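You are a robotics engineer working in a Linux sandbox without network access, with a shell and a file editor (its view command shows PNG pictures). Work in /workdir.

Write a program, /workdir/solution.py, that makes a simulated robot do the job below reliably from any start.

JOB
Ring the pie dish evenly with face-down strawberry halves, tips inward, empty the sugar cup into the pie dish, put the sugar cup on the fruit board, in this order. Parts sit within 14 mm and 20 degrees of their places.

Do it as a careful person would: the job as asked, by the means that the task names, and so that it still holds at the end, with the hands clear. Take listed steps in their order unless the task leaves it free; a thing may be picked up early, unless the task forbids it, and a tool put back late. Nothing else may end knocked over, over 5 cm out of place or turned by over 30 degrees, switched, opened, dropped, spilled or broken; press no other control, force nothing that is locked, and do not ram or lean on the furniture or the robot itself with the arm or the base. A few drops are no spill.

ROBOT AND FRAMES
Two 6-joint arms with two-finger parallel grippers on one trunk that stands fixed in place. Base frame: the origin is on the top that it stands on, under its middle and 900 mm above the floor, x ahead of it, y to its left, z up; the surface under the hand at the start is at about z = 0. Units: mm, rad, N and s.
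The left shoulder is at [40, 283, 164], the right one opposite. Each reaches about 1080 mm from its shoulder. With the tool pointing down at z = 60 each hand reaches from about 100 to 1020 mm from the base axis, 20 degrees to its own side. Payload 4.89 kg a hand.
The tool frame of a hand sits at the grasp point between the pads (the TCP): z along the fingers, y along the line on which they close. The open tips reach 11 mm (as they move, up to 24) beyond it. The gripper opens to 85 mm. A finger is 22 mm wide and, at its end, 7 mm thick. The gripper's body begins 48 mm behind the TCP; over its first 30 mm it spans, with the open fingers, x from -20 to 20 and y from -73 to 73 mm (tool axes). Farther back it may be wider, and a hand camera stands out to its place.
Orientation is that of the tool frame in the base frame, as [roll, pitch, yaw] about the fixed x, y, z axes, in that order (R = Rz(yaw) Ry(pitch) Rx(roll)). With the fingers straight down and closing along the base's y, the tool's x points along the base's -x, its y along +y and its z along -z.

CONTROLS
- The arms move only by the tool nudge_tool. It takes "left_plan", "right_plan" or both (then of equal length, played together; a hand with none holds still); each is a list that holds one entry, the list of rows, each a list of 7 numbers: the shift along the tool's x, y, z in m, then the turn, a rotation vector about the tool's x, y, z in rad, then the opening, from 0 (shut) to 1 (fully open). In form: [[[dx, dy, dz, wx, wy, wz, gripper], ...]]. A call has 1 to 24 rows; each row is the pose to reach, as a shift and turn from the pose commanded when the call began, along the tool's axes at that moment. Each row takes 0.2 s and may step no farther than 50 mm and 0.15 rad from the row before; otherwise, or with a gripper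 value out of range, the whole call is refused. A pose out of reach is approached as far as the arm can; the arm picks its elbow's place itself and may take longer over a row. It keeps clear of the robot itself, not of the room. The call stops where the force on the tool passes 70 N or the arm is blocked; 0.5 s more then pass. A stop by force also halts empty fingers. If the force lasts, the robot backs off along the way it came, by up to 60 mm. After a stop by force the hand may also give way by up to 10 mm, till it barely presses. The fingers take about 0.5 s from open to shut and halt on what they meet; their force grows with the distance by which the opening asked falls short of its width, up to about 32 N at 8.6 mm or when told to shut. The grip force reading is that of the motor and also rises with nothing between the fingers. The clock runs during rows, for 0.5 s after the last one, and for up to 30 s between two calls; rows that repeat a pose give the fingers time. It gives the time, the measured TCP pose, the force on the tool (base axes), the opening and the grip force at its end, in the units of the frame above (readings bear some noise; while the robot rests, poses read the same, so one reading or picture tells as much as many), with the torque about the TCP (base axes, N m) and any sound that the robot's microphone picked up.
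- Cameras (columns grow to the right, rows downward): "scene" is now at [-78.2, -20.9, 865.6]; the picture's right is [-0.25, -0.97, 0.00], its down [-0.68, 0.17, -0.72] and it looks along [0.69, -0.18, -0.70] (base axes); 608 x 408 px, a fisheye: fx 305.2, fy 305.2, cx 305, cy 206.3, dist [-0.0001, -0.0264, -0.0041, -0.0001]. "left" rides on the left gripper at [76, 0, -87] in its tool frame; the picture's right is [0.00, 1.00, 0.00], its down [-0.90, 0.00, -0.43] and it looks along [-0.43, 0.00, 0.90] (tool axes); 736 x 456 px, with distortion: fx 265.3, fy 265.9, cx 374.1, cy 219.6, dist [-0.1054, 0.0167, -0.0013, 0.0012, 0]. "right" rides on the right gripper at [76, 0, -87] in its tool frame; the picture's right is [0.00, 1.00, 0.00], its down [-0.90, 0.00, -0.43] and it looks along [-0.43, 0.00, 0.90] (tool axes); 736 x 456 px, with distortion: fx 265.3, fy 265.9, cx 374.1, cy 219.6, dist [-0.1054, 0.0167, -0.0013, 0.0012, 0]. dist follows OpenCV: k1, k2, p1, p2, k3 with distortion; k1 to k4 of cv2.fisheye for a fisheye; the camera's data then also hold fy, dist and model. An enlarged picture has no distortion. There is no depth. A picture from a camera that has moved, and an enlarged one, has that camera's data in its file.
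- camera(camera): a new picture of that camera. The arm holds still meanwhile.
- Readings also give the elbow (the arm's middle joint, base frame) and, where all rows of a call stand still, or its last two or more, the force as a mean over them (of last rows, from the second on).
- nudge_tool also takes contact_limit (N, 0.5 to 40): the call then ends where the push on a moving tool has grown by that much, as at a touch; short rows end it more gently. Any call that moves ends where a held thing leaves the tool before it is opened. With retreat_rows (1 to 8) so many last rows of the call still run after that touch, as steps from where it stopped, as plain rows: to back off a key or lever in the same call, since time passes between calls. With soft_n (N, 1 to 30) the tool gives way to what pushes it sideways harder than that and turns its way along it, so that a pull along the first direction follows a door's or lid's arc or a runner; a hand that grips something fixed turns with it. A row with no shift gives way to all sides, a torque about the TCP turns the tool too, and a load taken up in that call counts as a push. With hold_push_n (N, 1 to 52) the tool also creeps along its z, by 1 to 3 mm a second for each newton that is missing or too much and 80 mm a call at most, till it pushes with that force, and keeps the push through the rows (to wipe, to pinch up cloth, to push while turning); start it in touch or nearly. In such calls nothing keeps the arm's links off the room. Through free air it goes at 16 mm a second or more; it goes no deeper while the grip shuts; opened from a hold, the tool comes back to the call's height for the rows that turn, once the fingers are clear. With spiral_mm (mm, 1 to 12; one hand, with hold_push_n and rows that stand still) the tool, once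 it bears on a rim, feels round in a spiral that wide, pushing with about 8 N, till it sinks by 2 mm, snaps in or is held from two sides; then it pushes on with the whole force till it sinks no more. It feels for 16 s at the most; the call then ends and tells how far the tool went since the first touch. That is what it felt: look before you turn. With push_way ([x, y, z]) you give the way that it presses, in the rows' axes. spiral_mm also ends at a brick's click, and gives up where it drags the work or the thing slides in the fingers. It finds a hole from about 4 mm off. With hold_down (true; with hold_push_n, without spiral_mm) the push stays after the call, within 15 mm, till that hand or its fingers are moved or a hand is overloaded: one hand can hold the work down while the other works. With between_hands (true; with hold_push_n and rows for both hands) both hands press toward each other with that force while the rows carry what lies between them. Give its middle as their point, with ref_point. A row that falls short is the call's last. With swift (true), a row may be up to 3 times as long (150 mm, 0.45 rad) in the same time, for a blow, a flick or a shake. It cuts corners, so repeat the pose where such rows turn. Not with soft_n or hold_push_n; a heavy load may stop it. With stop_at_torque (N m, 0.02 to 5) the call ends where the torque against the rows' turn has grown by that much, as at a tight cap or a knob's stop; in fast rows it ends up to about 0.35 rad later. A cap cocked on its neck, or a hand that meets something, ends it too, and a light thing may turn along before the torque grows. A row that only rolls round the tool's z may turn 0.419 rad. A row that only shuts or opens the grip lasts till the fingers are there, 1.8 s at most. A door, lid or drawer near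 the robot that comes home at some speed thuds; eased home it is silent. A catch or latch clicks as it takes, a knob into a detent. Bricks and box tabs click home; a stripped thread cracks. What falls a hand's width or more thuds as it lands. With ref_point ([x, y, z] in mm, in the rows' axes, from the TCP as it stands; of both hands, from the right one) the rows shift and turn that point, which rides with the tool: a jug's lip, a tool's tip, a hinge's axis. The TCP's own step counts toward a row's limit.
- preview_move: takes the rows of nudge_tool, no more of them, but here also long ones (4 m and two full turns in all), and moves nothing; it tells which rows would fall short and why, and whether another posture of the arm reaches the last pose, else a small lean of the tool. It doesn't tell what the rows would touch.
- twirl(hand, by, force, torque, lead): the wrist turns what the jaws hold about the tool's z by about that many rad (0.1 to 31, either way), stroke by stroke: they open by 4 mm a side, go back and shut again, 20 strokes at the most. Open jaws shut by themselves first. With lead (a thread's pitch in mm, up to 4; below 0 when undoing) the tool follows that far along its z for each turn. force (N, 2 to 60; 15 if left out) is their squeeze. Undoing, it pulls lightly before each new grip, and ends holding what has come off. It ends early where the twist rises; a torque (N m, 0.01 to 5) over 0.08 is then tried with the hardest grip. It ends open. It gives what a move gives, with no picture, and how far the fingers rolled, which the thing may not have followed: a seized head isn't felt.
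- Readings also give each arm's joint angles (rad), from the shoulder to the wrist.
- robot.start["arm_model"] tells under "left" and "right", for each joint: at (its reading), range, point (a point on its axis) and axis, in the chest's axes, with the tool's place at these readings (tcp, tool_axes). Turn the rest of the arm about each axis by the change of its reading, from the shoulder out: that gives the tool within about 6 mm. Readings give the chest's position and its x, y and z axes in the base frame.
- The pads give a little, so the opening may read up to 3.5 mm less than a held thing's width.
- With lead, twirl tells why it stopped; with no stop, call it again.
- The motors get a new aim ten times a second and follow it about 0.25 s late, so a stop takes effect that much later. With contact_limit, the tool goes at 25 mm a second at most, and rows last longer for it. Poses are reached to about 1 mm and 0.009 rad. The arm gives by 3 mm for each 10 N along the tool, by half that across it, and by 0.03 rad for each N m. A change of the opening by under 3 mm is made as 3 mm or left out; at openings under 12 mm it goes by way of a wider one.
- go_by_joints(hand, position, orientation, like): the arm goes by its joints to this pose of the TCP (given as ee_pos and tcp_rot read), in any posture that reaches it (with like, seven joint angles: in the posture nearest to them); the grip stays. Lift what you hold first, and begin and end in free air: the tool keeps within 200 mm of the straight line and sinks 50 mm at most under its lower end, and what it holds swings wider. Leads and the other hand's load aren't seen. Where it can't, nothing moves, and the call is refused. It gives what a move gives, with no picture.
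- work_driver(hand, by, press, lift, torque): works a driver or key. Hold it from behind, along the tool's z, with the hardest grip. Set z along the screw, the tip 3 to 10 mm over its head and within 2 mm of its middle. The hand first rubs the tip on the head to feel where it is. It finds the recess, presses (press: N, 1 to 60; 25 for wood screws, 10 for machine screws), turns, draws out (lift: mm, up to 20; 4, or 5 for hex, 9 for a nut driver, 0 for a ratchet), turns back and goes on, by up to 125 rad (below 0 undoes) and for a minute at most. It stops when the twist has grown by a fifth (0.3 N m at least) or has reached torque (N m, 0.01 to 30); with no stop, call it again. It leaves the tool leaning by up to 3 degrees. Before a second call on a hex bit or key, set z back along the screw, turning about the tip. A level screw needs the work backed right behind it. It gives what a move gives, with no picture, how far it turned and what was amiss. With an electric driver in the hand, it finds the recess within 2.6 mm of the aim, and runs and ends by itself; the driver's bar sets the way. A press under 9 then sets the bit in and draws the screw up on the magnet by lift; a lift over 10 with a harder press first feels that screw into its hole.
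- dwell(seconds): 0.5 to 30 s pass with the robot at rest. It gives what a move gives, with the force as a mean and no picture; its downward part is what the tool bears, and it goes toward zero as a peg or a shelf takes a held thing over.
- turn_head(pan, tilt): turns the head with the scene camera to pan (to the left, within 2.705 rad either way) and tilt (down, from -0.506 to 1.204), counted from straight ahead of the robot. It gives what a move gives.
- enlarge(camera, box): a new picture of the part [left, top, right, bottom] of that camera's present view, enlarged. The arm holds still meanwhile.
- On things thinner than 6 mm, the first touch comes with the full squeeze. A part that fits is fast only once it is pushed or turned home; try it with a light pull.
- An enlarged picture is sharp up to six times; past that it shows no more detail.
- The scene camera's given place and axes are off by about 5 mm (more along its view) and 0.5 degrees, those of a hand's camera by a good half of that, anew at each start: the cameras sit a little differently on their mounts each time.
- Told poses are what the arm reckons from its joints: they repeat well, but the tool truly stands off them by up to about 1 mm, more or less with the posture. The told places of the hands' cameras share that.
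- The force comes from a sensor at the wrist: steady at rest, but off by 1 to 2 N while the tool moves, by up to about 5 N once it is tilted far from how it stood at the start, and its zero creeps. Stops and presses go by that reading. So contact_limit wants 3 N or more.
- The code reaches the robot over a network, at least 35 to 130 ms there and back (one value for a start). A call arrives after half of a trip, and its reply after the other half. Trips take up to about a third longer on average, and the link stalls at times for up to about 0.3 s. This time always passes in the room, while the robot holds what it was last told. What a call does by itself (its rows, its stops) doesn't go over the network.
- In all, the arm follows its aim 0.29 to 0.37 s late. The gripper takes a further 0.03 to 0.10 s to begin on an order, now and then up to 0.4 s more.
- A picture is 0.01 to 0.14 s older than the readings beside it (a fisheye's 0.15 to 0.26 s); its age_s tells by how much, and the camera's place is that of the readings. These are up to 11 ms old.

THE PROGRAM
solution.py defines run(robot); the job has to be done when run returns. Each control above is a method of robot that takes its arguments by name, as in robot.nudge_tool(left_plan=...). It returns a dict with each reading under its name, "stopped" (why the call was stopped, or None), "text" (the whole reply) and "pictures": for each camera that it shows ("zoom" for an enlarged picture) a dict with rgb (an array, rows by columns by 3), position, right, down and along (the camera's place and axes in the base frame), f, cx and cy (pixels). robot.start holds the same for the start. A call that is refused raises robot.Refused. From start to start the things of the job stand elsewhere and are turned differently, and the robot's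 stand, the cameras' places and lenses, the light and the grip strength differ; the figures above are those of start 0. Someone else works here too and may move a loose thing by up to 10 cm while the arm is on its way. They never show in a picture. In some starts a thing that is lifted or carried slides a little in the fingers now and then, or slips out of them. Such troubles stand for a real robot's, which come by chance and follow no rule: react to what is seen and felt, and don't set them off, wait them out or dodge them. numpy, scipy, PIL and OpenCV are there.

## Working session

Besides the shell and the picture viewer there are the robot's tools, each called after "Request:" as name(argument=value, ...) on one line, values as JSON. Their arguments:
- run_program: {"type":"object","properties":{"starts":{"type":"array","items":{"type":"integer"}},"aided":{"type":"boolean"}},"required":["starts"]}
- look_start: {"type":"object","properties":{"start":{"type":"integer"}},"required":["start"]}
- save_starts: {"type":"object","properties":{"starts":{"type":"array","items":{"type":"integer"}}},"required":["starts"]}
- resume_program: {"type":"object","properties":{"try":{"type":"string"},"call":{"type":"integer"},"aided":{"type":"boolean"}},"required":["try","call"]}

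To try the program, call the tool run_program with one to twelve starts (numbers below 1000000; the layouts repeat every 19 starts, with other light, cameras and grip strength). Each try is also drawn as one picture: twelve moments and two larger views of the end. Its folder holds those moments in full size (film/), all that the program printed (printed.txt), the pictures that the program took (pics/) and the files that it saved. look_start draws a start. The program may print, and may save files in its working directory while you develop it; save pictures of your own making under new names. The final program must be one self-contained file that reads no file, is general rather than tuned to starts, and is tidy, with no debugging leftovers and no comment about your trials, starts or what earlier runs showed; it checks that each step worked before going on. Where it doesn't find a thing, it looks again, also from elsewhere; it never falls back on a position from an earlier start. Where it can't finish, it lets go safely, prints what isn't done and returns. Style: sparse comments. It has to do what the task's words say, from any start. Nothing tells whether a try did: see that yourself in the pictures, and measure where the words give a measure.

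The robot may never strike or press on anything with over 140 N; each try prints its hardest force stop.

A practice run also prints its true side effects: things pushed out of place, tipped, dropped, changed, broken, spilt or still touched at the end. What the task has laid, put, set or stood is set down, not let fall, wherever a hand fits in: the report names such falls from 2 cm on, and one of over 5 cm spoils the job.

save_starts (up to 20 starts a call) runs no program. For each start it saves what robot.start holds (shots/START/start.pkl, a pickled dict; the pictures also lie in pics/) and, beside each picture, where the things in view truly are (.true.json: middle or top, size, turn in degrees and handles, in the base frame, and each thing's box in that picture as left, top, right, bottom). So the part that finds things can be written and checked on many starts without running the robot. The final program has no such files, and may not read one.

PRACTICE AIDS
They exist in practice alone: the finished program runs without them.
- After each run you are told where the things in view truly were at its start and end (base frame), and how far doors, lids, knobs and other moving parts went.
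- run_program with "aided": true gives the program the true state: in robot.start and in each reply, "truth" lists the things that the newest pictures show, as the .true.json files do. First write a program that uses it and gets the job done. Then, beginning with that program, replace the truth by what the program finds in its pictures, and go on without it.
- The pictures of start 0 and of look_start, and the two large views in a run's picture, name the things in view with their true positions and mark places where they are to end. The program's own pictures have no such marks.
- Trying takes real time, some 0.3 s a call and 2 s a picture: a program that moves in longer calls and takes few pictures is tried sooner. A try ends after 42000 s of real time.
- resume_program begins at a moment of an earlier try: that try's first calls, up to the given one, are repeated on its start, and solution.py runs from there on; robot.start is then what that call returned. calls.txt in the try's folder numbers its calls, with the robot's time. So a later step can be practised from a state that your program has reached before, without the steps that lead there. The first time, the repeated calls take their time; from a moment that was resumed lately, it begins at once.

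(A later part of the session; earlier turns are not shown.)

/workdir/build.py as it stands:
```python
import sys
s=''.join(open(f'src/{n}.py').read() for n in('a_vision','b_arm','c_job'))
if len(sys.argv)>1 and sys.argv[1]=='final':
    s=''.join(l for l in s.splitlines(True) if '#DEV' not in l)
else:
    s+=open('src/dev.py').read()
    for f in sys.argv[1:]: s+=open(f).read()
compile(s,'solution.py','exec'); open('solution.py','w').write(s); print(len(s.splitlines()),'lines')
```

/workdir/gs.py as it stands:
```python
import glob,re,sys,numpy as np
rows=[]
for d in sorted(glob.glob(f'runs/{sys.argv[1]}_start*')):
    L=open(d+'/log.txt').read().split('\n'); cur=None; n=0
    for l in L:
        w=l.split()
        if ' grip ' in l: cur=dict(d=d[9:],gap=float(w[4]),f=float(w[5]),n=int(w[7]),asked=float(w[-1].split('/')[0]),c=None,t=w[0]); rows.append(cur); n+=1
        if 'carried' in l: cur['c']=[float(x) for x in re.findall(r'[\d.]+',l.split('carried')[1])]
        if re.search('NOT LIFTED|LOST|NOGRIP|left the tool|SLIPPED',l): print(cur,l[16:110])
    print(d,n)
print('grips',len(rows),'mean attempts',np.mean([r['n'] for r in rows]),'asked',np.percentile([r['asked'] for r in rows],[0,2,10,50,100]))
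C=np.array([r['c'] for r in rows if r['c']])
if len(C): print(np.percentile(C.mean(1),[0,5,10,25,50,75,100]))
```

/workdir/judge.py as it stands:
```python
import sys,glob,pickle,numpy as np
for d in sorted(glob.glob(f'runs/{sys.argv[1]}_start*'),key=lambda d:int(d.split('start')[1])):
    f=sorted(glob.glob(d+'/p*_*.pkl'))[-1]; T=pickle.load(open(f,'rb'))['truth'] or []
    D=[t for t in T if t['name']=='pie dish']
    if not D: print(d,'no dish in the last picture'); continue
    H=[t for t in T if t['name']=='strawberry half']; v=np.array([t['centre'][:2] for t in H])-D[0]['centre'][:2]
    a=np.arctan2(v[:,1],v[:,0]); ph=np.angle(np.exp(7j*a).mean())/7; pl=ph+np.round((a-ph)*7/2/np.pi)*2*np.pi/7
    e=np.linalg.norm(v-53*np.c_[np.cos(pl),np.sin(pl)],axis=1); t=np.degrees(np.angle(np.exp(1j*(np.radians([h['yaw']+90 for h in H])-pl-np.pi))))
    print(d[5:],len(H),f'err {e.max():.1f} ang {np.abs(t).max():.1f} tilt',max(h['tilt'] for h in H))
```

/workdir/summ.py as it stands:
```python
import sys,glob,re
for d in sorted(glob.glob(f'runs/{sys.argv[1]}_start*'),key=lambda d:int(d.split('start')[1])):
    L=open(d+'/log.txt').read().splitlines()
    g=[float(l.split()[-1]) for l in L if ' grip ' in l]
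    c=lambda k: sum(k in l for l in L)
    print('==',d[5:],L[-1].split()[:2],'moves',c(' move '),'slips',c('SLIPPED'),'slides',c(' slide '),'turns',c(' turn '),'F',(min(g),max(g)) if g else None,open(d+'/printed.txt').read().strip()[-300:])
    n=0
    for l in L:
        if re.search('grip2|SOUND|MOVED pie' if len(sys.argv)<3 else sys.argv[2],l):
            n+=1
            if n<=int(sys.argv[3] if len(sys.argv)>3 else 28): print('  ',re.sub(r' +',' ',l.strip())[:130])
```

Request:
run_program(starts=[117,105,7,14,18,109], aided=true)

```text
start 117: the program ran to its end; ended at 400 s after 239 calls; force stops 0; side effects: none; picture: runs/043_start117/film.png
truly, at the start (base frame, mm): pie dish middle [691.0, -140.0, 20.0], turned -119.0 degrees; strawberry half middle [594.0, 267.0, 21.0], turned -64.0 degrees; strawberry half middle [591.0, 205.0, 21.0], turned 87.0 degrees; strawberry half middle [614.0, 146.0, 21.0], turned -87.0 degrees; strawberry half middle [623.0, 81.0, 21.0], turned -106.0 degrees; strawberry half middle [665.0, 248.0, 21.0], turned 127.0 degrees; strawberry half middle [688.0, 186.0, 21.0], turned -96.0 degrees; strawberry half middle [685.0, 123.0, 21.0], turned 126.0 degrees; sugar cup middle [676.0, -336.0, 17.0], turned -175.0 degrees; fruit board middle [642.0, 180.0, 6.0], turned -81.0 degrees; strawberry slice middle [385.0, -98.0, 70.0], turned -155.0 degrees; strawberry slice middle [383.0, -123.0, 54.0], turned -47.0 degrees; strawberry slice middle [394.0, -84.0, 60.0], turned 86.0 degrees; strawberry slice middle [372.0, -105.0, 60.0], turned 126.0 degrees; strawberry slice middle [366.0, -128.0, 55.0], turned -32.0 degrees; strawberry top middle [459.0, 181.0, 21.0], turned -116.0 degrees
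truly, at the end (base frame, mm): pie dish middle [691.0, -140.0, 20.0], turned -119.0 degrees; strawberry half middle [710.0, -190.0, 14.0], turned 20.0 degrees; strawberry half middle [738.0, -157.0, 14.0], turned 70.0 degrees; strawberry half middle [639.0, -147.0, 14.0], turned -78.0 degrees; strawberry half middle [664.0, -189.0, 14.0], turned -29.0 degrees; strawberry half middle [695.0, -88.0, 14.0], turned 174.0 degrees; strawberry half middle [653.0, -104.0, 14.0], turned -134.0 degrees; strawberry half middle [735.0, -111.0, 14.0], turned 123.0 degrees; sugar cup middle [641.0, 183.0, 29.0], turned -156.0 degrees; fruit board middle [642.0, 180.0, 6.0], turned -81.0 degrees; scraps tub lid middle [649.0, 600.0, 135.0], turned to -0.0 degrees (shut 0.0, open 108.0); sugar dish middle [435.0, -485.0, 23.0], turned -90.0 degrees; strawberry middle [442.0, 353.0, 14.0], turned -71.0 degrees; kitchen scale tare button middle [564.0, -615.0, 19.0], slid to -0.0 (shut 0.0, open 2.0); scraps tub middle [650.0, 600.0, 64.0], turned -90.0 degrees; tea towel middle [345.0, 602.0, 3.0], its own corners [[178.0, 716.0, 1.0], [180.0, 711.0, 3.0], [187.0, 712.0, 4.0], [192.0, 712.0, 6.0]], 27% lying open
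truly, parts that move: clamshell lid turns from 0 (shut) to 180 (open) degrees: 180 at the start, 180 to 180 on the way, 180 at the end; scraps tub lid turns from 0 (shut) to 108 (open) degrees: -0 at the start, -0 to -0 on the way, -0 at the end; kitchen scale tare button slides from 0 (shut) to 2 (open) mm: -0 at the start, -0 to -0 on the way, -0 at the end

start 105: the program ran to its end; ended at 336 s after 214 calls; force stops 0; side effects: none; picture: runs/043_start105/film.png
truly, at the start (base frame, mm): pie dish middle [675.0, -209.0, 20.0], turned -95.0 degrees; strawberry half middle [683.0, -23.0, 21.0], turned 104.0 degrees; strawberry half middle [699.0, 37.0, 21.0], turned -105.0 degrees; strawberry half middle [689.0, 99.0, 21.0], turned 81.0 degrees; strawberry half middle [693.0, 166.0, 21.0], turned 62.0 degrees; strawberry half middle [617.0, 11.0, 21.0], turned -65.0 degrees; strawberry half middle [608.0, 76.0, 21.0], turned 72.0 degrees; strawberry half middle [624.0, 137.0, 21.0], turned -66.0 degrees; sugar cup middle [657.0, -377.0, 17.0], turned 128.0 degrees; fruit board middle [654.0, 72.0, 6.0], turned 87.0 degrees; strawberry slice middle [394.0, -34.0, 60.0], turned 86.0 degrees; strawberry slice middle [385.0, -48.0, 70.0], turned -155.0 degrees; kitchen scale middle [650.0, -510.0, 9.0], turned -90.0 degrees; strawberry slice middle [357.0, -18.0, 56.0], turned 110.0 degrees; strawberry slice middle [365.0, -9.0, 51.0], turned -86.0 degrees; strawberry slice middle [387.0, -32.0, 55.0], turned 4.0 degrees
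truly, at the end (base frame, mm): pie dish middle [675.0, -209.0, 20.0], turned -95.0 degrees; strawberry half middle [725.0, -191.0, 14.0], turned 110.0 degrees; strawberry half middle [646.0, -164.0, 14.0], turned -149.0 degrees; strawberry half middle [692.0, -158.0, 14.0], turned 163.0 degrees; strawberry half middle [720.0, -235.0, 14.0], turned 59.0 degrees; strawberry half middle [639.0, -248.0, 14.0], turned -43.0 degrees; strawberry half middle [682.0, -262.0, 14.0], turned 9.0 degrees; strawberry half middle [621.0, -205.0, 14.0], turned -96.0 degrees; sugar cup middle [653.0, 72.0, 29.0], turned 127.0 degrees; fruit board middle [654.0, 72.0, 6.0], turned 87.0 degrees; scraps tub lid middle [649.0, 650.0, 135.0], turned to -0.0 degrees (shut 0.0, open 108.0); sugar dish middle [435.0, -435.0, 23.0], turned -90.0 degrees; strawberry middle [442.0, 403.0, 14.0], turned -71.0 degrees; strawberry middle [390.0, 395.0, 14.0], turned -74.0 degrees; kitchen scale tare button middle [564.0, -565.0, 19.0], slid to -0.0 (shut 0.0, open 2.0); strawberry clamshell middle [395.0, 371.0, 19.0], turned -81.0 degrees
truly, parts that move: scraps tub lid turns from 0 (shut) to 108 (open) degrees: -0 at the start, -0 to -0 on the way, -0 at the end; kitchen scale tare button slides from 0 (shut) to 2 (open) mm: -0 at the start, -0 to -0 on the way, -0 at the end; clamshell lid turns from 0 (shut) to 180 (open) degrees: 180 at the start, 180 to 180 on the way, 180 at the end

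start 7: the program ran to its end; ended at 358 s after 210 calls; force stops 0; side effects: none; picture: runs/043_start7/film.png
truly, at the start (base frame, mm): pie dish middle [645.0, -116.0, 20.0], turned 24.0 degrees; strawberry half middle [631.0, 168.0, 21.0], turned 98.0 degrees; strawberry half middle [653.0, 226.0, 21.0], turned -111.0 degrees; strawberry half middle [650.0, 289.0, 21.0], turned 75.0 degrees; strawberry half middle [660.0, 354.0, 21.0], turned 56.0 degrees; strawberry half middle [569.0, 208.0, 21.0], turned -71.0 degrees; strawberry half middle [567.0, 274.0, 21.0], turned 66.0 degrees; strawberry half middle [589.0, 333.0, 21.0], turned -72.0 degrees; sugar cup middle [555.0, -313.0, 17.0], turned -112.0 degrees; fruit board middle [612.0, 265.0, 6.0], turned 81.0 degrees; strawberry top middle [409.0, 281.0, 21.0], turned -116.0 degrees; strawberry top middle [434.0, 281.0, 13.0], turned -98.0 degrees; strawberry slice middle [335.0, 2.0, 70.0], turned -155.0 degrees; strawberry slice middle [333.0, -23.0, 54.0], turned -47.0 degrees; strawberry slice middle [316.0, -28.0, 55.0], turned -32.0 degrees; strawberry slice middle [343.0, -6.0, 48.0], turned -38.0 degrees
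truly, at the end (base frame, mm): pie dish middle [645.0, -116.0, 20.0], turned 24.0 degrees; strawberry half middle [658.0, -64.0, 14.0], turned 168.0 degrees; strawberry half middle [613.0, -75.0, 14.0], turned -142.0 degrees; strawberry half middle [694.0, -95.0, 14.0], turned 117.0 degrees; strawberry half middle [657.0, -168.0, 14.0], turned 13.0 degrees; strawberry half middle [613.0, -156.0, 14.0], turned -38.0 degrees; strawberry half middle [692.0, -139.0, 14.0], turned 64.0 degrees; strawberry half middle [592.0, -117.0, 14.0], turned -91.0 degrees; sugar cup middle [611.0, 266.0, 29.0], turned -97.0 degrees; fruit board middle [612.0, 265.0, 6.0], turned 81.0 degrees; scraps tub lid middle [599.0, 700.0, 135.0], turned to -0.0 degrees (shut 0.0, open 108.0); kitchen scale tare button middle [514.0, -515.0, 19.0], slid to -0.0 (shut 0.0, open 2.0); strawberry middle [392.0, 453.0, 14.0], turned -71.0 degrees; strawberry middle [398.0, 406.0, 15.0], turned 76.0 degrees; strawberry clamshell middle [345.0, 421.0, 19.0], turned -81.0 degrees; strawberry middle [354.0, 400.0, 15.0], turned -106.0 degrees
truly, parts that move: kitchen scale tare button slides from 0 (shut) to 2 (open) mm: -0 at the start, -0 to -0 on the way, -0 at the end; scraps tub lid turns from 0 (shut) to 108 (open) degrees: -0 at the start, -0 to -0 on the way, -0 at the end; clamshell lid turns from 0 (shut) to 180 (open) degrees: 180 at the start, 180 to 180 on the way, 180 at the end

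start 14: the program ran to its end; ended at 365 s after 221 calls; force stops 0; side effects: none; picture: runs/043_start14/film.png
truly, at the start (base frame, mm): pie dish middle [655.0, -242.0, 20.0], turned -89.0 degrees; strawberry half middle [666.0, 18.0, 21.0], turned 88.0 degrees; strawberry half middle [698.0, 71.0, 21.0], turned -121.0 degrees; strawberry half middle [705.0, 134.0, 21.0], turned 65.0 degrees; strawberry half middle [727.0, 196.0, 21.0], turned 46.0 degrees; strawberry half middle [612.0, 68.0, 21.0], turned -81.0 degrees; strawberry half middle [621.0, 134.0, 21.0], turned 56.0 degrees; strawberry half middle [653.0, 188.0, 21.0], turned -82.0 degrees; sugar cup middle [551.0, -416.0, 17.0], turned -169.0 degrees; fruit board middle [664.0, 117.0, 6.0], turned 71.0 degrees; strawberry top middle [484.0, 181.0, 13.0], turned -98.0 degrees; strawberry top middle [459.0, 181.0, 21.0], turned -116.0 degrees; strawberry top middle [473.0, 237.0, 10.0], turned -101.0 degrees; strawberry top middle [446.0, 209.0, 10.0], turned -96.0 degrees; strawberry slice middle [385.0, -98.0, 70.0], turned -155.0 degrees; strawberry top middle [421.0, 179.0, 11.0], turned -111.0 degrees
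truly, at the end (base frame, mm): pie dish middle [655.0, -242.0, 20.0], turned -89.0 degrees; strawberry half middle [705.0, -230.0, 14.0], turned 104.0 degrees; strawberry half middle [631.0, -194.0, 14.0], turned -154.0 degrees; strawberry half middle [653.0, -295.0, 14.0], turned 1.0 degrees; strawberry half middle [679.0, -195.0, 14.0], turned 152.0 degrees; strawberry half middle [613.0, -277.0, 14.0], turned -49.0 degrees; strawberry half middle [695.0, -275.0, 14.0], turned 53.0 degrees; strawberry half middle [605.0, -229.0, 14.0], turned -102.0 degrees; sugar cup middle [663.0, 118.0, 29.0], turned -170.0 degrees; fruit board middle [664.0, 117.0, 6.0], turned 71.0 degrees; scraps tub lid middle [649.0, 600.0, 135.0], turned to -0.0 degrees (shut 0.0, open 108.0); sugar dish middle [435.0, -485.0, 23.0], turned -90.0 degrees; scraps tub middle [650.0, 600.0, 64.0], turned -90.0 degrees; kitchen scale tare button middle [564.0, -615.0, 19.0], slid to -0.0 (shut 0.0, open 2.0); strawberry middle [442.0, 353.0, 14.0], turned -71.0 degrees; tea towel middle [345.0, 602.0, 3.0], its own corners [[178.0, 716.0, 1.0], [180.0, 711.0, 3.0], [187.0, 712.0, 4.0], [192.0, 712.0, 6.0]], 27% lying open
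truly, parts that move: clamshell lid turns from 0 (shut) to 180 (open) degrees: 180 at the start, 180 to 180 on the way, 180 at the end; scraps tub lid turns from 0 (shut) to 108 (open) degrees: -0 at the start, -0 to -0 on the way, -0 at the end; kitchen scale tare button slides from 0 (shut) to 2 (open) mm: -0 at the start, -0 to -0 on the way, -0 at the end

start 18: the program ran to its end; ended at 350 s after 216 calls; force stops 0; side effects: none; picture: runs/043_start18/film.png
truly, at the start (base frame, mm): pie dish middle [649.0, -102.0, 20.0], turned 85.0 degrees; strawberry half middle [681.0, 119.0, 21.0], turned 100.0 degrees; strawberry half middle [701.0, 177.0, 21.0], turned -109.0 degrees; strawberry half middle [696.0, 241.0, 21.0], turned 76.0 degrees; strawberry half middle [705.0, 306.0, 21.0], turned 57.0 degrees; strawberry half middle [618.0, 158.0, 21.0], turned -69.0 degrees; strawberry half middle [613.0, 224.0, 21.0], turned 68.0 degrees; strawberry half middle [634.0, 283.0, 21.0], turned -71.0 degrees; sugar cup middle [675.0, -351.0, 17.0], turned 83.0 degrees; fruit board middle [659.0, 216.0, 6.0], turned 83.0 degrees; strawberry top middle [459.0, 231.0, 21.0], turned -116.0 degrees; strawberry top middle [484.0, 231.0, 13.0], turned -98.0 degrees; strawberry top middle [473.0, 287.0, 10.0], turned -101.0 degrees; strawberry top middle [446.0, 259.0, 10.0], turned -96.0 degrees; strawberry top middle [421.0, 229.0, 11.0], turned -111.0 degrees; clamshell lid middle [415.0, 246.0, 13.0], turned to 180.0 degrees (shut 0.0, open 180.0)
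truly, at the end (base frame, mm): pie dish middle [649.0, -102.0, 20.0], turned 85.0 degrees; strawberry half middle [692.0, -76.0, 14.0], turned 126.0 degrees; strawberry half middle [613.0, -63.0, 14.0], turned -137.0 degrees; strawberry half middle [657.0, -50.0, 14.0], turned 173.0 degrees; strawberry half middle [664.0, -152.0, 14.0], turned 16.0 degrees; strawberry half middle [618.0, -145.0, 14.0], turned -34.0 degrees; strawberry half middle [698.0, -122.0, 14.0], turned 70.0 degrees; strawberry half middle [597.0, -106.0, 14.0], turned -83.0 degrees; sugar cup middle [659.0, 216.0, 29.0], turned 102.0 degrees; fruit board middle [659.0, 216.0, 6.0], turned 83.0 degrees; sugar dish middle [435.0, -435.0, 23.0], turned -90.0 degrees; scraps tub lid middle [649.0, 650.0, 135.0], turned to -0.0 degrees (shut 0.0, open 108.0); strawberry middle [442.0, 403.0, 14.0], turned -71.0 degrees; strawberry middle [390.0, 395.0, 14.0], turned -74.0 degrees; kitchen scale tare button middle [564.0, -565.0, 19.0], slid to -0.0 (shut 0.0, open 2.0); strawberry clamshell middle [395.0, 371.0, 19.0], turned -81.0 degrees
truly, parts that move: clamshell lid turns from 0 (shut) to 180 (open) degrees: 180 at the start, 180 to 180 on the way, 180 at the end; scraps tub lid turns from 0 (shut) to 108 (open) degrees: -0 at the start, -0 to -0 on the way, -0 at the end; kitchen scale tare button slides from 0 (shut) to 2 (open) mm: -0 at the start, -0 to -0 on the way, -0 at the end

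start 109: the program ran to its end; ended at 405 s after 236 calls; force stops 0; side effects: none; picture: runs/043_start109/film.png
truly, at the start (base frame, mm): pie dish middle [655.0, -242.0, 20.0], turned -89.0 degrees; strawberry half middle [666.0, 18.0, 21.0], turned 88.0 degrees; strawberry half middle [698.0, 71.0, 21.0], turned -121.0 degrees; strawberry half middle [705.0, 134.0, 21.0], turned 65.0 degrees; strawberry half middle [727.0, 196.0, 21.0], turned 46.0 degrees; strawberry half middle [612.0, 68.0, 21.0], turned -81.0 degrees; strawberry half middle [621.0, 134.0, 21.0], turned 56.0 degrees; strawberry half middle [653.0, 188.0, 21.0], turned -82.0 degrees; sugar cup middle [551.0, -416.0, 17.0], turned -169.0 degrees; fruit board middle [664.0, 117.0, 6.0], turned 71.0 degrees; strawberry slice middle [394.0, -84.0, 60.0], turned 86.0 degrees; strawberry slice middle [385.0, -98.0, 70.0], turned -155.0 degrees; strawberry top middle [459.0, 181.0, 21.0], turned -116.0 degrees; tablespoon middle [405.0, 4.0, 28.0], turned -178.0 degrees; strawberry slice middle [365.0, -59.0, 51.0], turned -86.0 degrees; strawberry slice middle [357.0, -68.0, 56.0], turned 110.0 degrees
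truly, at the end (base frame, mm): pie dish middle [655.0, -242.0, 20.0], turned -89.0 degrees; strawberry half middle [703.0, -230.0, 14.0], turned 105.0 degrees; strawberry half middle [631.0, -195.0, 14.0], turned -154.0 degrees; strawberry half middle [656.0, -295.0, 14.0], turned 1.0 degrees; strawberry half middle [676.0, -193.0, 14.0], turned 155.0 degrees; strawberry half middle [612.0, -276.0, 14.0], turned -50.0 degrees; strawberry half middle [695.0, -273.0, 14.0], turned 53.0 degrees; strawberry half middle [603.0, -230.0, 14.0], turned -102.0 degrees; sugar cup middle [664.0, 117.0, 29.0], turned -169.0 degrees; fruit board middle [664.0, 117.0, 6.0], turned 71.0 degrees; scraps tub lid middle [649.0, 600.0, 135.0], turned to -0.0 degrees (shut 0.0, open 108.0); sugar dish middle [435.0, -485.0, 23.0], turned -90.0 degrees; scraps tub middle [650.0, 600.0, 64.0], turned -90.0 degrees; kitchen scale tare button middle [564.0, -615.0, 19.0], slid to -0.0 (shut 0.0, open 2.0); strawberry middle [442.0, 353.0, 14.0], turned -71.0 degrees; tea towel middle [345.0, 602.0, 3.0], its own corners [[178.0, 716.0, 1.0], [180.0, 711.0, 3.0], [187.0, 712.0, 4.0], [192.0, 712.0, 6.0]], 27% lying open
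truly, parts that move: clamshell lid turns from 0 (shut) to 180 (open) degrees: 180 at the start, 180 to 180 on the way, 180 at the end; scraps tub lid turns from 0 (shut) to 108 (open) degrees: -0 at the start, -0 to -0 on the way, -0 at the end; kitchen scale tare button slides from 0 (shut) to 2 (open) mm: -0 at the start, -0 to -0 on the way, -0 at the end
```

```bash
cd /workdir && python3 judge.py 043 && python3 gs.py 043 && python3 summ.py 043 "SLIPPED|NOGRIP|TILTED|MOVED|slide|turn|replan|not seen|SOUND|holds\?" 60; cat runs/043_start*/printed.txt | head
```

```text
043_start7 7 err 1.9 ang 1.8 tilt 0
043_start14 7 err 2.3 ang 2.9 tilt 0
043_start18 7 err 3.0 ang 6.3 tilt 0
043_start105 7 err 1.4 ang 2.5 tilt 0
043_start109 7 err 3.5 ang 1.2 tilt 0
043_start117 7 err 3.5 ang 4.1 tilt 0
runs/043_start105 7
runs/043_start109 7
runs/043_start117 7
runs/043_start14 7
runs/043_start18 7
runs/043_start7 7
grips 42 mean attempts 3.5952380952380953 asked [34.97   35.0684 35.13   35.21   35.23  ]Traceback (most recent call last):
  File "/workdir/summ.py", line 4, in <module>
    g=[float(l.split()[-1]) for l in L if ' grip ' in l]
       ~~~~~^^^^^^^^^^^^^^^
ValueError: could not convert string to float: '35.21/1.6'
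```

View /workdir/runs/043_start117/film.png

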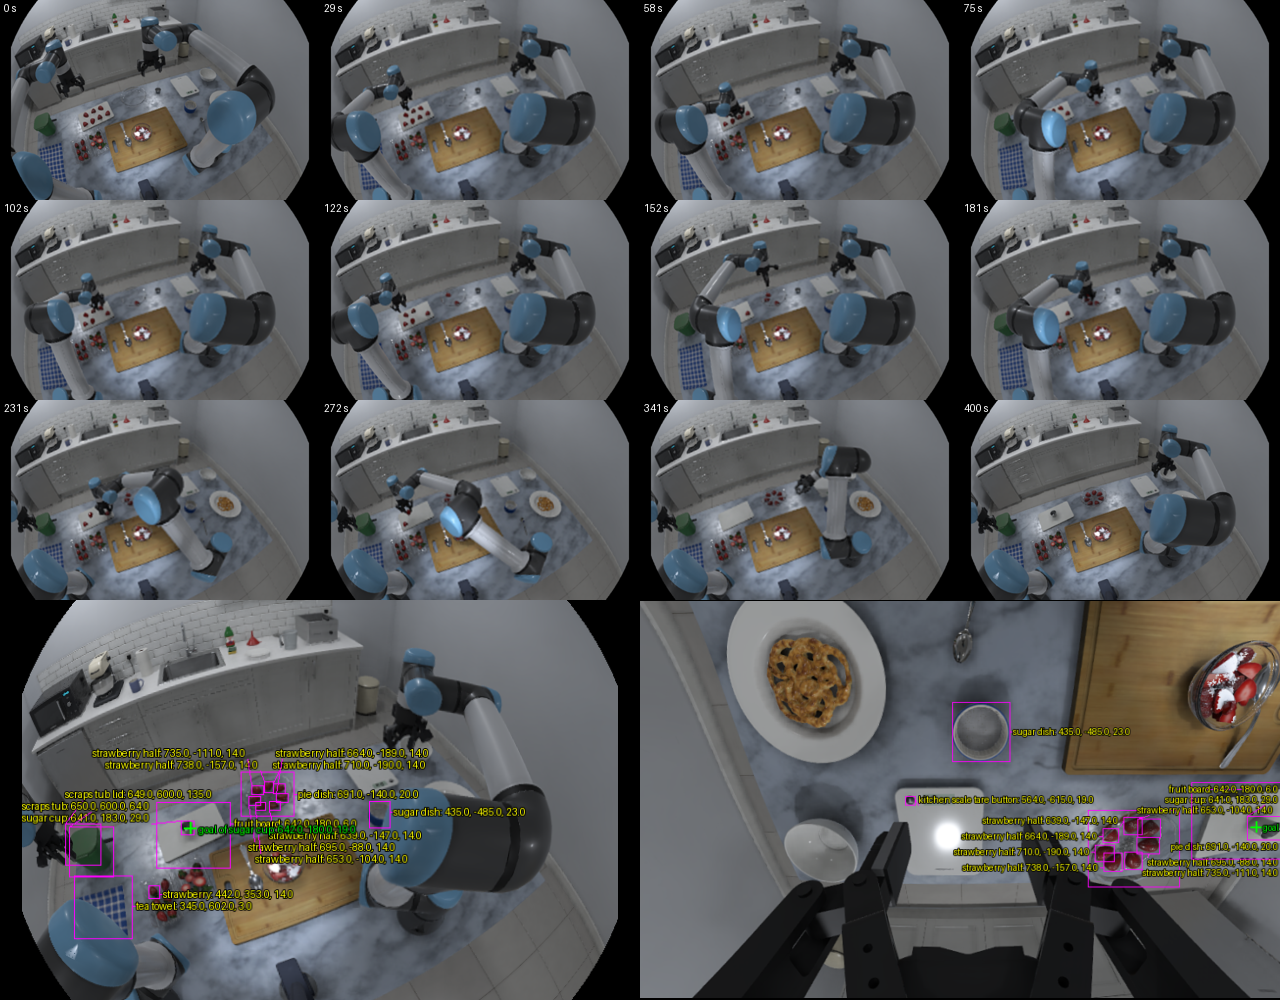

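```bash
cd /workdir && cat summ.py; for d in runs/043_start*; do echo == $d; grep -E "SLIPPED|NOGRIP|TILTED|MOVED|slide|turn|replan|not seen|SOUND|holds\?" $d/log.txt | cut -c1-170; done; cat runs/043_start*/printed.txt | head
```

```text
import sys,glob,re
for d in sorted(glob.glob(f'runs/{sys.argv[1]}_start*'),key=lambda d:int(d.split('start')[1])):
    L=open(d+'/log.txt').read().splitlines()
    g=[float(l.split()[-1]) for l in L if ' grip ' in l]
    c=lambda k: sum(k in l for l in L)
    print('==',d[5:],L[-1].split()[:2],'moves',c(' move '),'slips',c('SLIPPED'),'slides',c(' slide '),'turns',c(' turn '),'F',(min(g),max(g)) if g else None,open(d+'/printed.txt').read().strip()[-300:])
    n=0
    for l in L:
        if re.search('grip2|SOUND|MOVED pie' if len(sys.argv)<3 else sys.argv[2],l):
            n+=1
            if n<=int(sys.argv[3] if len(sys.argv)>3 else 28): print('  ',re.sub(r' +',' ',l.strip())[:130])
== runs/043_start105
  72.4 c39 p14 holds? 0.5 (1.0 1.0)
  77.4 c44 p16 holds? 0.5 (0.992 1.0)
 285.4 c192 p40 MOVED sugar cup (657.0 -377.0 17.0) (675.0 -217.0 65.0) 0
 307.6 c202 p42 MOVED sugar cup (675.0 -217.0 64.0) (654.0 74.0 58.0) 1
 316.6 c208 p43 MOVED sugar cup (654.0 74.0 58.0) (653.0 72.0 29.0) 0
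== runs/043_start109
  64.8 c30 p13 not seen [667.5  16.8]
 189.6 c116 p26 holds? 0.5 (1.0 1.0)
 350.1 c214 p42 MOVED sugar cup (551.0 -416.0 17.0) (655.0 -251.0 64.0) 1
 375.8 c224 p44 MOVED sugar cup (655.0 -251.0 64.0) (665.0 116.0 64.0) 0
 385.9 c230 p45 MOVED sugar cup (665.0 116.0 64.0) (664.0 117.0 29.0) 0
== runs/043_start117
 113.0 c64 p15 holds? 0.4 (1.0 1.0)
 206.1 c124 p26 not seen [590.1 201.9]
 347.3 c217 p42 MOVED sugar cup (676.0 -336.0 17.0) (692.0 -148.0 65.0) 0
 367.8 c225 p43 MOVED sugar cup (692.0 -148.0 65.0) (691.0 -147.0 64.0) 1
 371.7 c227 p44 MOVED sugar cup (691.0 -147.0 64.0) (643.0 182.0 63.0) 1
 381.5 c233 p45 MOVED sugar cup (643.0 182.0 63.0) (641.0 183.0 29.0) 0
== runs/043_start14
  61.6 c30 p13 not seen [665.2  16.8]
  81.8 c46 p17 holds? 0.5 (1.0 1.0)
 201.6 c130 p30 holds? 0.5 (1.0 1.0)
 311.6 c199 p43 MOVED sugar cup (551.0 -416.0 17.0) (655.0 -252.0 63.0) 1
 330.2 c207 p44 MOVED sugar cup (655.0 -252.0 63.0) (654.0 -251.0 64.0) 0
 334.2 c209 p45 MOVED sugar cup (654.0 -251.0 64.0) (662.0 118.0 64.0) 1
 344.2 c215 p46 MOVED sugar cup (662.0 118.0 64.0) (663.0 118.0 29.0) 0
== runs/043_start18
 299.1 c194 p38 MOVED sugar cup (675.0 -351.0 17.0) (650.0 -112.0 63.0) 0
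 321.8 c204 p40 MOVED sugar cup (650.0 -112.0 64.0) (658.0 215.0 62.0) 1
 331.5 c210 p41 MOVED sugar cup (658.0 215.0 62.0) (659.0 216.0 29.0) 0
== runs/043_start7
 305.7 c188 p38 MOVED sugar cup (555.0 -313.0 17.0) (646.0 -125.0 64.0) 0
 329.8 c198 p40 MOVED sugar cup (646.0 -125.0 64.0) (610.0 267.0 65.0) 0
 340.3 c204 p41 MOVED sugar cup (610.0 267.0 65.0) (611.0 266.0 29.0) 0
```

```bash
cd /workdir && sed -i "s/g=\[float(l.split()\[-1\]) for l in L if ' grip ' in l\]/g=[float(l.split()[5]) for l in L if ' grip ' in l]/" summ.py; cat mkres.py; cat stop3.py; grep -E " turn |turned| up$" runs/0[23]*/log.txt | cut -c1-150 | head -60
```

```text
# usage: mkres.py RUNDIR START  -> res.py (practice harness: carries on from a resumed moment)
import sys,pickle,base64,re,numpy as np
run,S=sys.argv[1],sys.argv[2]
d=pickle.load(open(f'shots/{S}/start.pkl','rb')); d.pop('truth',None)
for p in d['pictures'].values(): p['rgb']=p['rgb'].shape
L=open(f'runs/{run}/log.txt').read()
num=lambda t:[float(x) for x in re.findall(r'-?\d+\.?\d*',t)]
M={m[0]:num(m[1])+list(np.radians(num(m[2]))) for m in re.findall(r'calib (\w+) \d+ \S+ \[(.*?)\] \[(.*?)\]',L)}
B=num(re.search(r'\? fruit board \[(.*?)\]',L)[1]); D=num(re.search(r'\? pie dish \[(.*?)\]',L)[1])
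open('res.py','w').write(f'''
import base64
_run = run
def work(self):
    yield 'resumed'
    now = self.robot.dwell(seconds=0.5)
    for arm in self.arms:
        arm.read(now); arm.asked_gap = arm.gap
        if arm.side in {M!r}: arm.mount[:] = {M!r}[arm.side]; arm.calibrated = True
    self.count, self.board, self.dish = 7, Board(np.array({B}), 0.0), np.array({D})
    self.arm = min(self.arms, key=lambda arm: arm.z)
    self.look_at_board(); self.lay_ring(); log('RING DONE')
Job.work = work
class Resumed:
    def __init__(s, r):
        s.r = r; s.start = pickle.loads(base64.b64decode({base64.b64encode(pickle.dumps(d))!r}))
        for p in s.start['pictures'].values(): p['rgb'] = np.zeros(p['rgb'], np.uint8)
    def __getattr__(s, n): return getattr(s.r, n)
def run(robot): _run(Resumed(robot))
'''.replace('np.float64',''))
_mm = Job.make_move; CNT = [0]
def make_move(self, *a):
    CNT[0] += 1
    if CNT[0] > 2: raise GiveUp('practice stop')
    return _mm(self, *a)
Job.make_move = make_move
runs/024_start2/log.txt: 206.3 c138 p31 move left [704.5 256.7] -> [673.5 170.5] flip 3.1 up
runs/024_start2/log.txt: 446.4 c282 p72 move left [727.1  62.1] -> [661.  170.5] flip 3.1 up
runs/024_start2/log.txt: 483.3 c307 p78 turn left [662.1 171.8]
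runs/024_start2/log.txt: 508.8 c317 p79 turned 1.3 9.7
runs/024_start2/log.txt: 684.5 c417 p106 move left [568.5  69. ] -> [673.5 170.5] flip 0 up
runs/024_start2/log.txt: 713.2 c437 p110 turn left [674.  171.2]
runs/024_start2/log.txt: 735.0 c446 p111 turned 1.0 9.9
runs/024_start4/log.txt: 225.5 c160 p35 move right [ 720.5 -208.4] -> [ 678.5 -115.2] flip 0 up
runs/024_start4/log.txt: 256.0 c185 p41 turn right [ 678.7 -114.6]
runs/024_start4/log.txt: 274.7 c194 p42 turned 2.1 11.5
runs/024_start6/log.txt: 328.3 c213 p47 move right [ 648.7 -198.9] -> [628.5 -46.8] flip 0 up
runs/024_start6/log.txt: 373.2 c240 p53 turn left [629.1 -46.2]
runs/024_start6/log.txt: 395.4 c249 p54 turned 2.3 8.6
runs/025_start2/log.txt: 306.9 c205 p48 move left [600.   73.4] -> [673.  169.6] flip 0 up
runs/025_start2/log.txt: 347.7 c231 p54 turn left [674.2 170.4]
runs/025_start2/log.txt: 368.1 c240 p55 turned 1.7 9.4
runs/025_start6/log.txt: 452.7 c298 p62 slide [ 709.7 -131.2] -> [ 573.7 -131.2] cost 1.4 gap 51 h 3.5 up
runs/025_start6/log.txt: 483.4 c313 p66 slide [ 576.7 -118.4] -> [ 545.5 -136.4] cost -4.0 gap 52 h 3.5 up
runs/025_start6/log.txt: 510.8 c327 p70 move right [ 548.9 -137.6] -> [628.5 -46.3] flip 0 up
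runs/025_start6/log.txt: 543.8 c348 p74 turn left [628.3 -46.8]
runs/025_start6/log.txt: 565.8 c357 p75 turned 2.6 9.3
runs/025_start8/log.txt: 259.8 c183 p41 move left [561.7  16.8] -> [639.5 114.9] flip 0 up
runs/025_start8/log.txt: 292.2 c208 p47 turn left [639.5 115.4]
runs/025_start8/log.txt: 310.4 c217 p48 turned 1.3 9.3
runs/025_start8/log.txt: 353.9 c247 p55 slide [707.5   7.7] -> [583.4  29.6] cost -1.9 gap 53 h 3.5 up
runs/025_start8/log.txt: 382.5 c262 p59 move left [582.4  26.9] -> [639.5 114.9] flip 3.1 up
runs/025_start8/log.txt: 411.5 c282 p63 turn left [639.4 114.3]
runs/025_start8/log.txt: 435.2 c292 p64 turned 1.5 8.7
runs/026_start14/log.txt: 128.6 c81 p23 move right [ 647.3 -227.8] -> [677.4  44.9] flip 0 up
runs/026_start14/log.txt: 133.6 c86 p25 slide [ 647.2 -227.2] -> [ 647.2 -218.2] cost -4.8 gap 53 h 3.5 up
runs/026_start14/log.txt: 149.1 c94 p26 move right [ 648.8 -217.2] -> [677.4  44.9] flip 0 up
runs/026_start14/log.txt: 155.7 c100 p28 slide [ 648.4 -217.8] -> [ 654.2 -210.9] cost -4.8 gap 53 h 3.5 up
runs/026_start14/log.txt: 172.0 c108 p29 move right [ 653.6 -209.1] -> [677.4  44.9] flip 0 up
runs/026_start14/log.txt: 433.9 c270 p55 turn left [679.3  45.3]
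runs/026_start14/log.txt: 459.3 c284 p59 turn left [679.5  44.9]
runs/026_start14/log.txt: 487.8 c298 p63 turn left [679.2  44.7]
runs/026_start14/log.txt: 517.6 c312 p67 turn left [679.3  44.8]
runs/026_start14/log.txt: 545.2 c326 p71 turn left [679.4  44.9]
runs/026_start14/log.txt: 574.5 c340 p75 turn left [679.4  44.9]
runs/026_start14/log.txt: 603.8 c354 p79 turn left [679.4  44.7]
runs/026_start14/log.txt: 630.2 c368 p83 turn left [679.5  44.9]
runs/026_start14/log.txt: 658.0 c382 p87 turn left [679.5  44.8]
runs/026_start14/log.txt: 685.2 c396 p91 turn left [679.4  45.1]
runs/026_start14/log.txt: 714.8 c410 p95 turn left [679.4  44.8]
runs/026_start14/log.txt: 742.5 c424 p99 turn left [679.3  44.7]
runs/026_start14/log.txt: 773.6 c438 p103 turn left [679.3  44.7]
runs/026_start14/log.txt: 801.5 c452 p107 turn left [679.2  44.7]
runs/026_start14/log.txt: 830.1 c466 p111 turn left [679.4  44.7]
runs/026_start14/log.txt: 858.9 c480 p115 turn left [679.5  44.7]
runs/026_start18/log.txt: 258.9 c177 p34 move left [ 675. -109.] -> [683.8 155.1] flip 3.1 up
runs/026_start18/log.txt: 268.1 c183 p36 slide [ 674.2 -107.8] -> [ 669.4 -121. ] cost -4.7 gap 43 h 3.5 up
runs/026_start18/log.txt: 282.5 c191 p37 slide [ 666.5 -119.8] -> [ 668.9 -133.5] cost -3.8 gap 45 h 14.5 up
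runs/026_start18/log.txt: 296.3 c199 p38 slide [ 658.2 -130.5] -> [694.2 -87.6] cost -2.4 gap 53 h 14.5 up
runs/026_start18/log.txt: 387.5 c251 p49 move left [689.  -81.7] -> [683.3 155.1] flip 3.1 up
runs/026_start18/log.txt: 441.9 c291 p56 turn left [683.4 155.3]
runs/026_start18/log.txt: 459.0 c303 p60 turn left [683.6 154.4]
runs/026_start18/log.txt: 475.4 c315 p64 turn left [683.5 154. ]
runs/026_start18/log.txt: 490.7 c327 p68 turn left [683.4 154.3]
runs/026_start18/log.txt: 505.3 c339 p72 turn left [683.5 154.2]
runs/026_start18/log.txt: 520.2 c351 p76 turn left [683.7 154.2]
```

```bash
cd /workdir && grep -E " turn |turned| up$" runs/02[7-9]*/log.txt runs/03*/log.txt | cut -c1-150 | head -70; ls shots
```

```text
runs/027_start7/log.txt: 299.5 c188 p37 slide [ 605.7 -174.4] -> [ 619.7 -150.2] cost 1.2 gap 14.0 h 15.0 up
runs/029_start109/log.txt: 280.6 c178 p42 move left [579.6 -99.5] -> [652.8  33.1] flip 0 up
runs/029_start109/log.txt: 325.1 c204 p48 turn left [653.2  34.7]
runs/029_start109/log.txt: 345.7 c213 p49 turned 0.6 12.1
runs/029_start109/log.txt: 394.7 c245 p58 slide [655.1  26.4] -> [664.1  26.4] cost -4.8 gap 50 h 3.5 up
runs/029_start109/log.txt: 475.1 c296 p75 slide [ 631.2 -121.2] -> [674.1 -85.2] cost -3.6 gap 52 h 3.5 up
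runs/029_start109/log.txt: 501.3 c310 p79 move right [675.6 -84.9] -> [604.3  57.1] flip 0 up
runs/029_start109/log.txt: 555.5 c347 p91 turn left [605.4  58.5]
runs/029_start109/log.txt: 577.5 c356 p92 turned 1.6 10.4
runs/029_start110/log.txt: 253.9 c168 p38 slide [705.9 -98.4] -> [578.2 -51.9] cost -1.6 gap 53 h 14.5 up
runs/029_start110/log.txt: 279.9 c184 p43 slide [693.4 -89.4] -> [584.4 -49.8] cost -2.1 gap 53 h 14.5 up
runs/029_start110/log.txt: 353.6 c229 p54 slide [ 687.8 -168.3] -> [ 660.2 -191.4] cost 0.982 gap 14.0 h 15.0 up
runs/029_start110/log.txt: 370.4 c237 p55 move right [ 656.3 -190.3] -> [659.2  25. ] flip 0 up
runs/029_start110/log.txt: 408.6 c263 p61 turn left [659.3  25.9]
runs/029_start110/log.txt: 432.5 c272 p62 turned 1.1 11.0
runs/029_start110/log.txt: 476.3 c302 p69 slide [684.9 -89.1] -> [585.2 -52.8] cost 0.739 gap 53 h 14.5 up
runs/029_start110/log.txt: 501.8 c316 p73 slide [679.3 -88.3] -> [ 732.  -107.4] cost 1.6 gap 52 h 14.5 up
runs/029_start110/log.txt: 526.8 c330 p77 slide [ 722.7 -114.4] -> [594.9 -67.9] cost 0.385 gap 51 h 14.5 up
runs/029_start110/log.txt: 551.2 c344 p81 slide [ 707.2 -109.5] -> [588.8 -66.4] cost 1.2 gap 51 h 14.5 up
runs/029_start110/log.txt: 575.7 c358 p85 slide [ 684.8 -102.1] -> [585.2 -65.9] cost 0.65 gap 51 h 14.5 up
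runs/029_start110/log.txt: 599.7 c372 p89 slide [669.1 -96.9] -> [588.3 -67.5] cost -2.9 gap 51 h 14.5 up
runs/029_start110/log.txt: 622.7 c386 p93 slide [663.2 -95.1] -> [575.8   9.1] cost -1.6 gap 51 h 14.5 up
runs/029_start110/log.txt: 645.4 c400 p97 slide [660.2 -94.4] -> [579.3 -65. ] cost 0.15 gap 53 h 14.5 up
runs/029_start110/log.txt: 668.5 c414 p101 slide [653.8 -93.8] -> [573.  -64.3] cost 0.15 gap 53 h 14.5 up
runs/029_start110/log.txt: 692.0 c428 p105 slide [648.3 -93.2] -> [573.7  -4.3] cost -2.1 gap 47 h 14.5 up
runs/029_start110/log.txt: 715.5 c442 p109 slide [646.6 -92.4] -> [ 552.  -109.1] cost 0.802 gap 51 h 3.5 up
runs/029_start110/log.txt: 743.8 c456 p113 slide [ 556.7 -108.2] -> [563.  -72.8] cost -4.1 gap 45 h 3.5 up
runs/029_start110/log.txt: 772.0 c470 p117 move right [562.6 -79.7] -> [659.2  25.5] flip 0 up
runs/029_start110/log.txt: 810.7 c492 p121 turn left [660.   25.2]
runs/029_start110/log.txt: 832.2 c501 p122 turned 1.0 12.5
runs/029_start111/log.txt: 298.3 c194 p39 slide [ 622.  -164.2] -> [ 646.2 -178.2] cost 2.2 gap 14.0 h 15.0 up
runs/029_start111/log.txt: 318.1 c202 p40 slide [ 630.7 -163.2] -> [ 640.7 -180.5] cost 2.1 gap 14.0 h 15.0 up
runs/029_start111/log.txt: 334.5 c210 p41 slide [ 631.2 -163.1] -> [ 648.5 -173.1] cost 5.3 gap 14.0 h 15.0 up
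runs/029_start111/log.txt: 351.2 c218 p42 slide [ 628.7 -164.4] -> [ 635.7 -176.6] cost 7.0 gap 14.0 h 15.0 up
runs/029_start111/log.txt: 367.3 c226 p43 slide [ 629.2 -166. ] -> [ 648.9 -162.5] cost 6.3 gap 49 h 14.5 up
runs/029_start111/log.txt: 382.7 c234 p44 slide [ 647.1 -163.7] -> [ 661.1 -187.9] cost -2.5 gap 47 h 14.5 up
runs/029_start111/log.txt: 397.7 c242 p45 slide [ 661.4 -172.4] -> [ 642.6 -165.5] cost -1.1 gap 43 h 14.5 up
runs/029_start111/log.txt: 412.0 c250 p46 slide [ 647.1 -167.1] -> [ 639.3 -171.6] cost -2.2 gap 51 h 14.5 up
runs/029_start111/log.txt: 471.2 c285 p51 slide [ 647.2 -167.3] -> [ 640.2 -179.4] cost -4.1 gap 53 h 14.5 up
runs/029_start111/log.txt: 486.2 c293 p52 slide [ 647.1 -167.6] -> [ 647.1 -195.6] cost -1.3 gap 53 h 14.5 up
runs/029_start111/log.txt: 500.4 c301 p53 slide [ 647.3 -171.8] -> [ 637.3 -189.1] cost -1.0 gap 53 h 3.5 up
runs/029_start111/log.txt: 515.4 c309 p54 move right [ 639.2 -191. ] -> [663.7  14.5] flip 0 up
runs/029_start111/log.txt: 556.6 c335 p60 turn left [664.4  15.3]
runs/029_start111/log.txt: 578.7 c344 p61 turned 0.6 10.2
runs/029_start111/log.txt: 621.8 c374 p68 move left [725.4 -68.4] -> [664.2  16.5] flip 0 up
runs/029_start111/log.txt: 653.5 c395 p72 turn left [665.7  18.1]
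runs/029_start111/log.txt: 674.2 c404 p73 turned 0.7 10.5
runs/029_start112/log.txt:  94.3 c63 p17 move left [660.3 -75.4] -> [641.3  92.3] flip 0 up
runs/029_start112/log.txt: 334.8 c237 p48 slide [634.6  99.2] -> [624.6 116.5] cost -4.5 gap 45 h 3.5 up
runs/029_start112/log.txt: 358.9 c251 p52 move left [628.5 112.6] -> [724.8 139.8] flip 0 up
runs/029_start112/log.txt: 390.8 c276 p58 turn left [724.3 140.2]
runs/029_start112/log.txt: 410.7 c285 p59 turned 0.6 9.4
runs/029_start112/log.txt: 489.9 c336 p69 slide [671.5  74.6] -> [681.5  91.9] cost -4.5 gap 47 h 14.5 up
runs/029_start112/log.txt: 511.3 c350 p73 move left [677.7  89.6] -> [725.3 140.3] flip 0 up
runs/029_start112/log.txt: 544.2 c375 p79 turn left [725.  140.6]
runs/029_start112/log.txt: 564.0 c384 p80 turned 0.7 9.4
runs/029_start112/log.txt: 606.0 c414 p87 slide [646.3  34.5] -> [571.8  77.5] cost -2.9 gap 47 h 14.5 up
runs/029_start112/log.txt: 628.1 c428 p91 slide [641.5  35.5] -> [575.7  73.5] cost -0.1 gap 49 h 14.5 up
runs/029_start112/log.txt: 649.6 c442 p95 slide [634.1  35.7] -> [548.1  35.7] cost 0.15 gap 53 h 14.5 up
runs/029_start112/log.txt: 676.1 c456 p99 slide [623.6  33.6] -> [542.7  63. ] cost 0.848 gap 51 h 14.5 up
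runs/029_start112/log.txt: 699.1 c470 p103 slide [618.3  33. ] -> [546.9  59. ] cost -0.1 gap 51 h 14.5 up
runs/029_start112/log.txt: 721.6 c484 p107 slide [612.2  33. ] -> [576.2  75.9] cost 1.4 gap 14.0 h 15.0 up
runs/029_start112/log.txt: 749.2 c498 p111 slide [614.4  29.4] -> [519.9  12.7] cost 3.9 gap 52 h 3.5 up
runs/029_start112/log.txt: 774.8 c512 p115 slide [557.5  23.7] -> [562.4  51.2] cost -4.3 gap 43 h 3.5 up
runs/029_start112/log.txt: 876.3 c592 p149 slide [560.1  44.4] -> [553.3  50.2] cost -4.8 gap 53 h 3.5 up
runs/029_start112/log.txt: 898.9 c606 p153 move left [552.9  48.8] -> [652.8 153.8] flip 3.1 up
runs/029_start112/log.txt: 929.5 c627 p157 turn left [652.8 154.1]
runs/029_start112/log.txt: 954.7 c635 p158 turned 0.2 9.7
runs/029_start114/log.txt:  85.7 c55 p14 move left [621.4 -99.9] -> [643.9  85.1] flip 3.1 up
runs/029_start114/log.txt: 237.7 c164 p33 slide [ 593.4 -151.8] -> [ 593.4 -115.8] cost -4.1 gap 51 h 14.5 up
0
1
10
109
11
12
13
14
15
16
17
18
2
3
4
5
6
7
8
9
```

```bash
cd /workdir && grep -E " c1[67][0-9] " runs/029_start109/log.txt | cut -c1-130 | tail -12; python3 mkres.py 029_start109 109 && python3 build.py res.py
```

```text
 272.4 c172 p39 dish 1.5
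 272.4 c172 p39    ? pie dish [ 654.1 -241.5] err [-0.9  0.5]
 272.4 c172 p39    ? strawberry half [ 605.2 -223.1] err [ 0.2 -0.1] 0.605  tilt 0 z 5.0 fit 0.228
 272.4 c172 p39    ? strawberry half [ 683.4 -198.4] err [ 0.4 -0.4] -1.2  tilt 0 z 5.0 fit 0.278
 272.4 c172 p39    ? strawberry half [ 609.7 -269.6] err [-0.3  0.4] 0.0902  tilt 0 z 5.0 fit 0.235
 272.4 c172 p39    ? strawberry half [ 706.2 -237.3] err [ 0.2 -0.3] -0.591  tilt 0 z 5.0 fit 0.19
 272.4 c172 p39    ? strawberry half [ 690.7 -279.2] err [-0.3 -0.2] 0.307  tilt 0 z 5.0 fit 0.295
 275.4 c174 p40 board 0.855
 275.4 c174 p40    ? fruit board [664.8 117.1] err [0.8 0.1]
 280.6 c178 p42    ? strawberry half [ 630.4 -121.5] err [-0.6  0.5] -0.593 UP tilt 169 z 0 fit 0.514
 280.6 c178 p42    ? strawberry half [579.6 -99.5] err [0.6 0.5] -0.255 UP tilt 169 z 0 fit 0.639
 280.6 c178 p42 move left [579.6 -99.5] -> [652.8  33.1] flip 0 up
1347 lines
```

Request:
resume_program(try="029_start109", call=178, aided=true)

```text
start 109: the program ran to its end; ended at 605 s after 185 calls; force stops 0; side effects: none; picture: runs/044_start109/film.png
truly, at the start (base frame, mm): pie dish middle [655.0, -242.0, 20.0], turned -89.0 degrees; strawberry half middle [666.0, 18.0, 21.0], turned 88.0 degrees; strawberry half middle [698.0, 71.0, 21.0], turned -121.0 degrees; strawberry half middle [705.0, 134.0, 21.0], turned 65.0 degrees; strawberry half middle [727.0, 196.0, 21.0], turned 46.0 degrees; strawberry half middle [612.0, 68.0, 21.0], turned -81.0 degrees; strawberry half middle [621.0, 134.0, 21.0], turned 56.0 degrees; strawberry half middle [653.0, 188.0, 21.0], turned -82.0 degrees; sugar cup middle [551.0, -416.0, 17.0], turned -169.0 degrees; fruit board middle [664.0, 117.0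, 6.0], turned 71.0 degrees; strawberry slice middle [394.0, -84.0, 60.0], turned 86.0 degrees; strawberry slice middle [385.0, -98.0, 70.0], turned -155.0 degrees; strawberry top middle [459.0, 181.0, 21.0], turned -116.0 degrees; tablespoon middle [405.0, 4.0, 28.0], turned -178.0 degrees; strawberry slice middle [365.0, -59.0, 51.0], turned -86.0 degrees; strawberry slice middle [357.0, -68.0, 56.0], turned 110.0 degrees
truly, at the end (base frame, mm): pie dish middle [655.0, -242.0, 20.0], turned -89.0 degrees; strawberry half middle [706.0, -237.0, 14.0], turned 96.0 degrees; strawberry half middle [647.0, -295.0, 14.0], turned -5.0 degrees; strawberry half middle [683.0, -198.0, 14.0], turned 148.0 degrees; strawberry half middle [637.0, -193.0, 14.0], turned -163.0 degrees; strawberry half middle [610.0, -270.0, 14.0], turned -58.0 degrees; strawberry half middle [691.0, -279.0, 14.0], turned 46.0 degrees; strawberry half middle [605.0, -223.0, 14.0], turned -108.0 degrees; sugar cup middle [551.0, -416.0, 17.0], turned -169.0 degrees; fruit board middle [664.0, 117.0, 6.0], turned 71.0 degrees; scraps tub lid middle [649.0, 600.0, 135.0], turned to -0.0 degrees (shut 0.0, open 108.0); sugar dish middle [435.0, -485.0, 23.0], turned -90.0 degrees; scraps tub middle [650.0, 600.0, 64.0], turned -90.0 degrees; strawberry middle [442.0, 353.0, 14.0], turned -71.0 degrees; kitchen scale tare button middle [564.0, -615.0, 19.0], slid to -0.0 (shut 0.0, open 2.0); tea towel middle [345.0, 602.0, 3.0], its own corners [[178.0, 716.0, 1.0], [180.0, 711.0, 3.0], [187.0, 712.0, 4.0], [192.0, 712.0, 6.0]], 27% lying open
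truly, parts that move: clamshell lid turns from 0 (shut) to 180 (open) degrees: 180 at the start, 180 to 180 on the way, 180 at the end; scraps tub lid turns from 0 (shut) to 108 (open) degrees: -0 at the start, -0 to -0 on the way, -0 at the end; kitchen scale tare button slides from 0 (shut) to 2 (open) mm: -0 at the start, -0 to -0 on the way, -0 at the end
```

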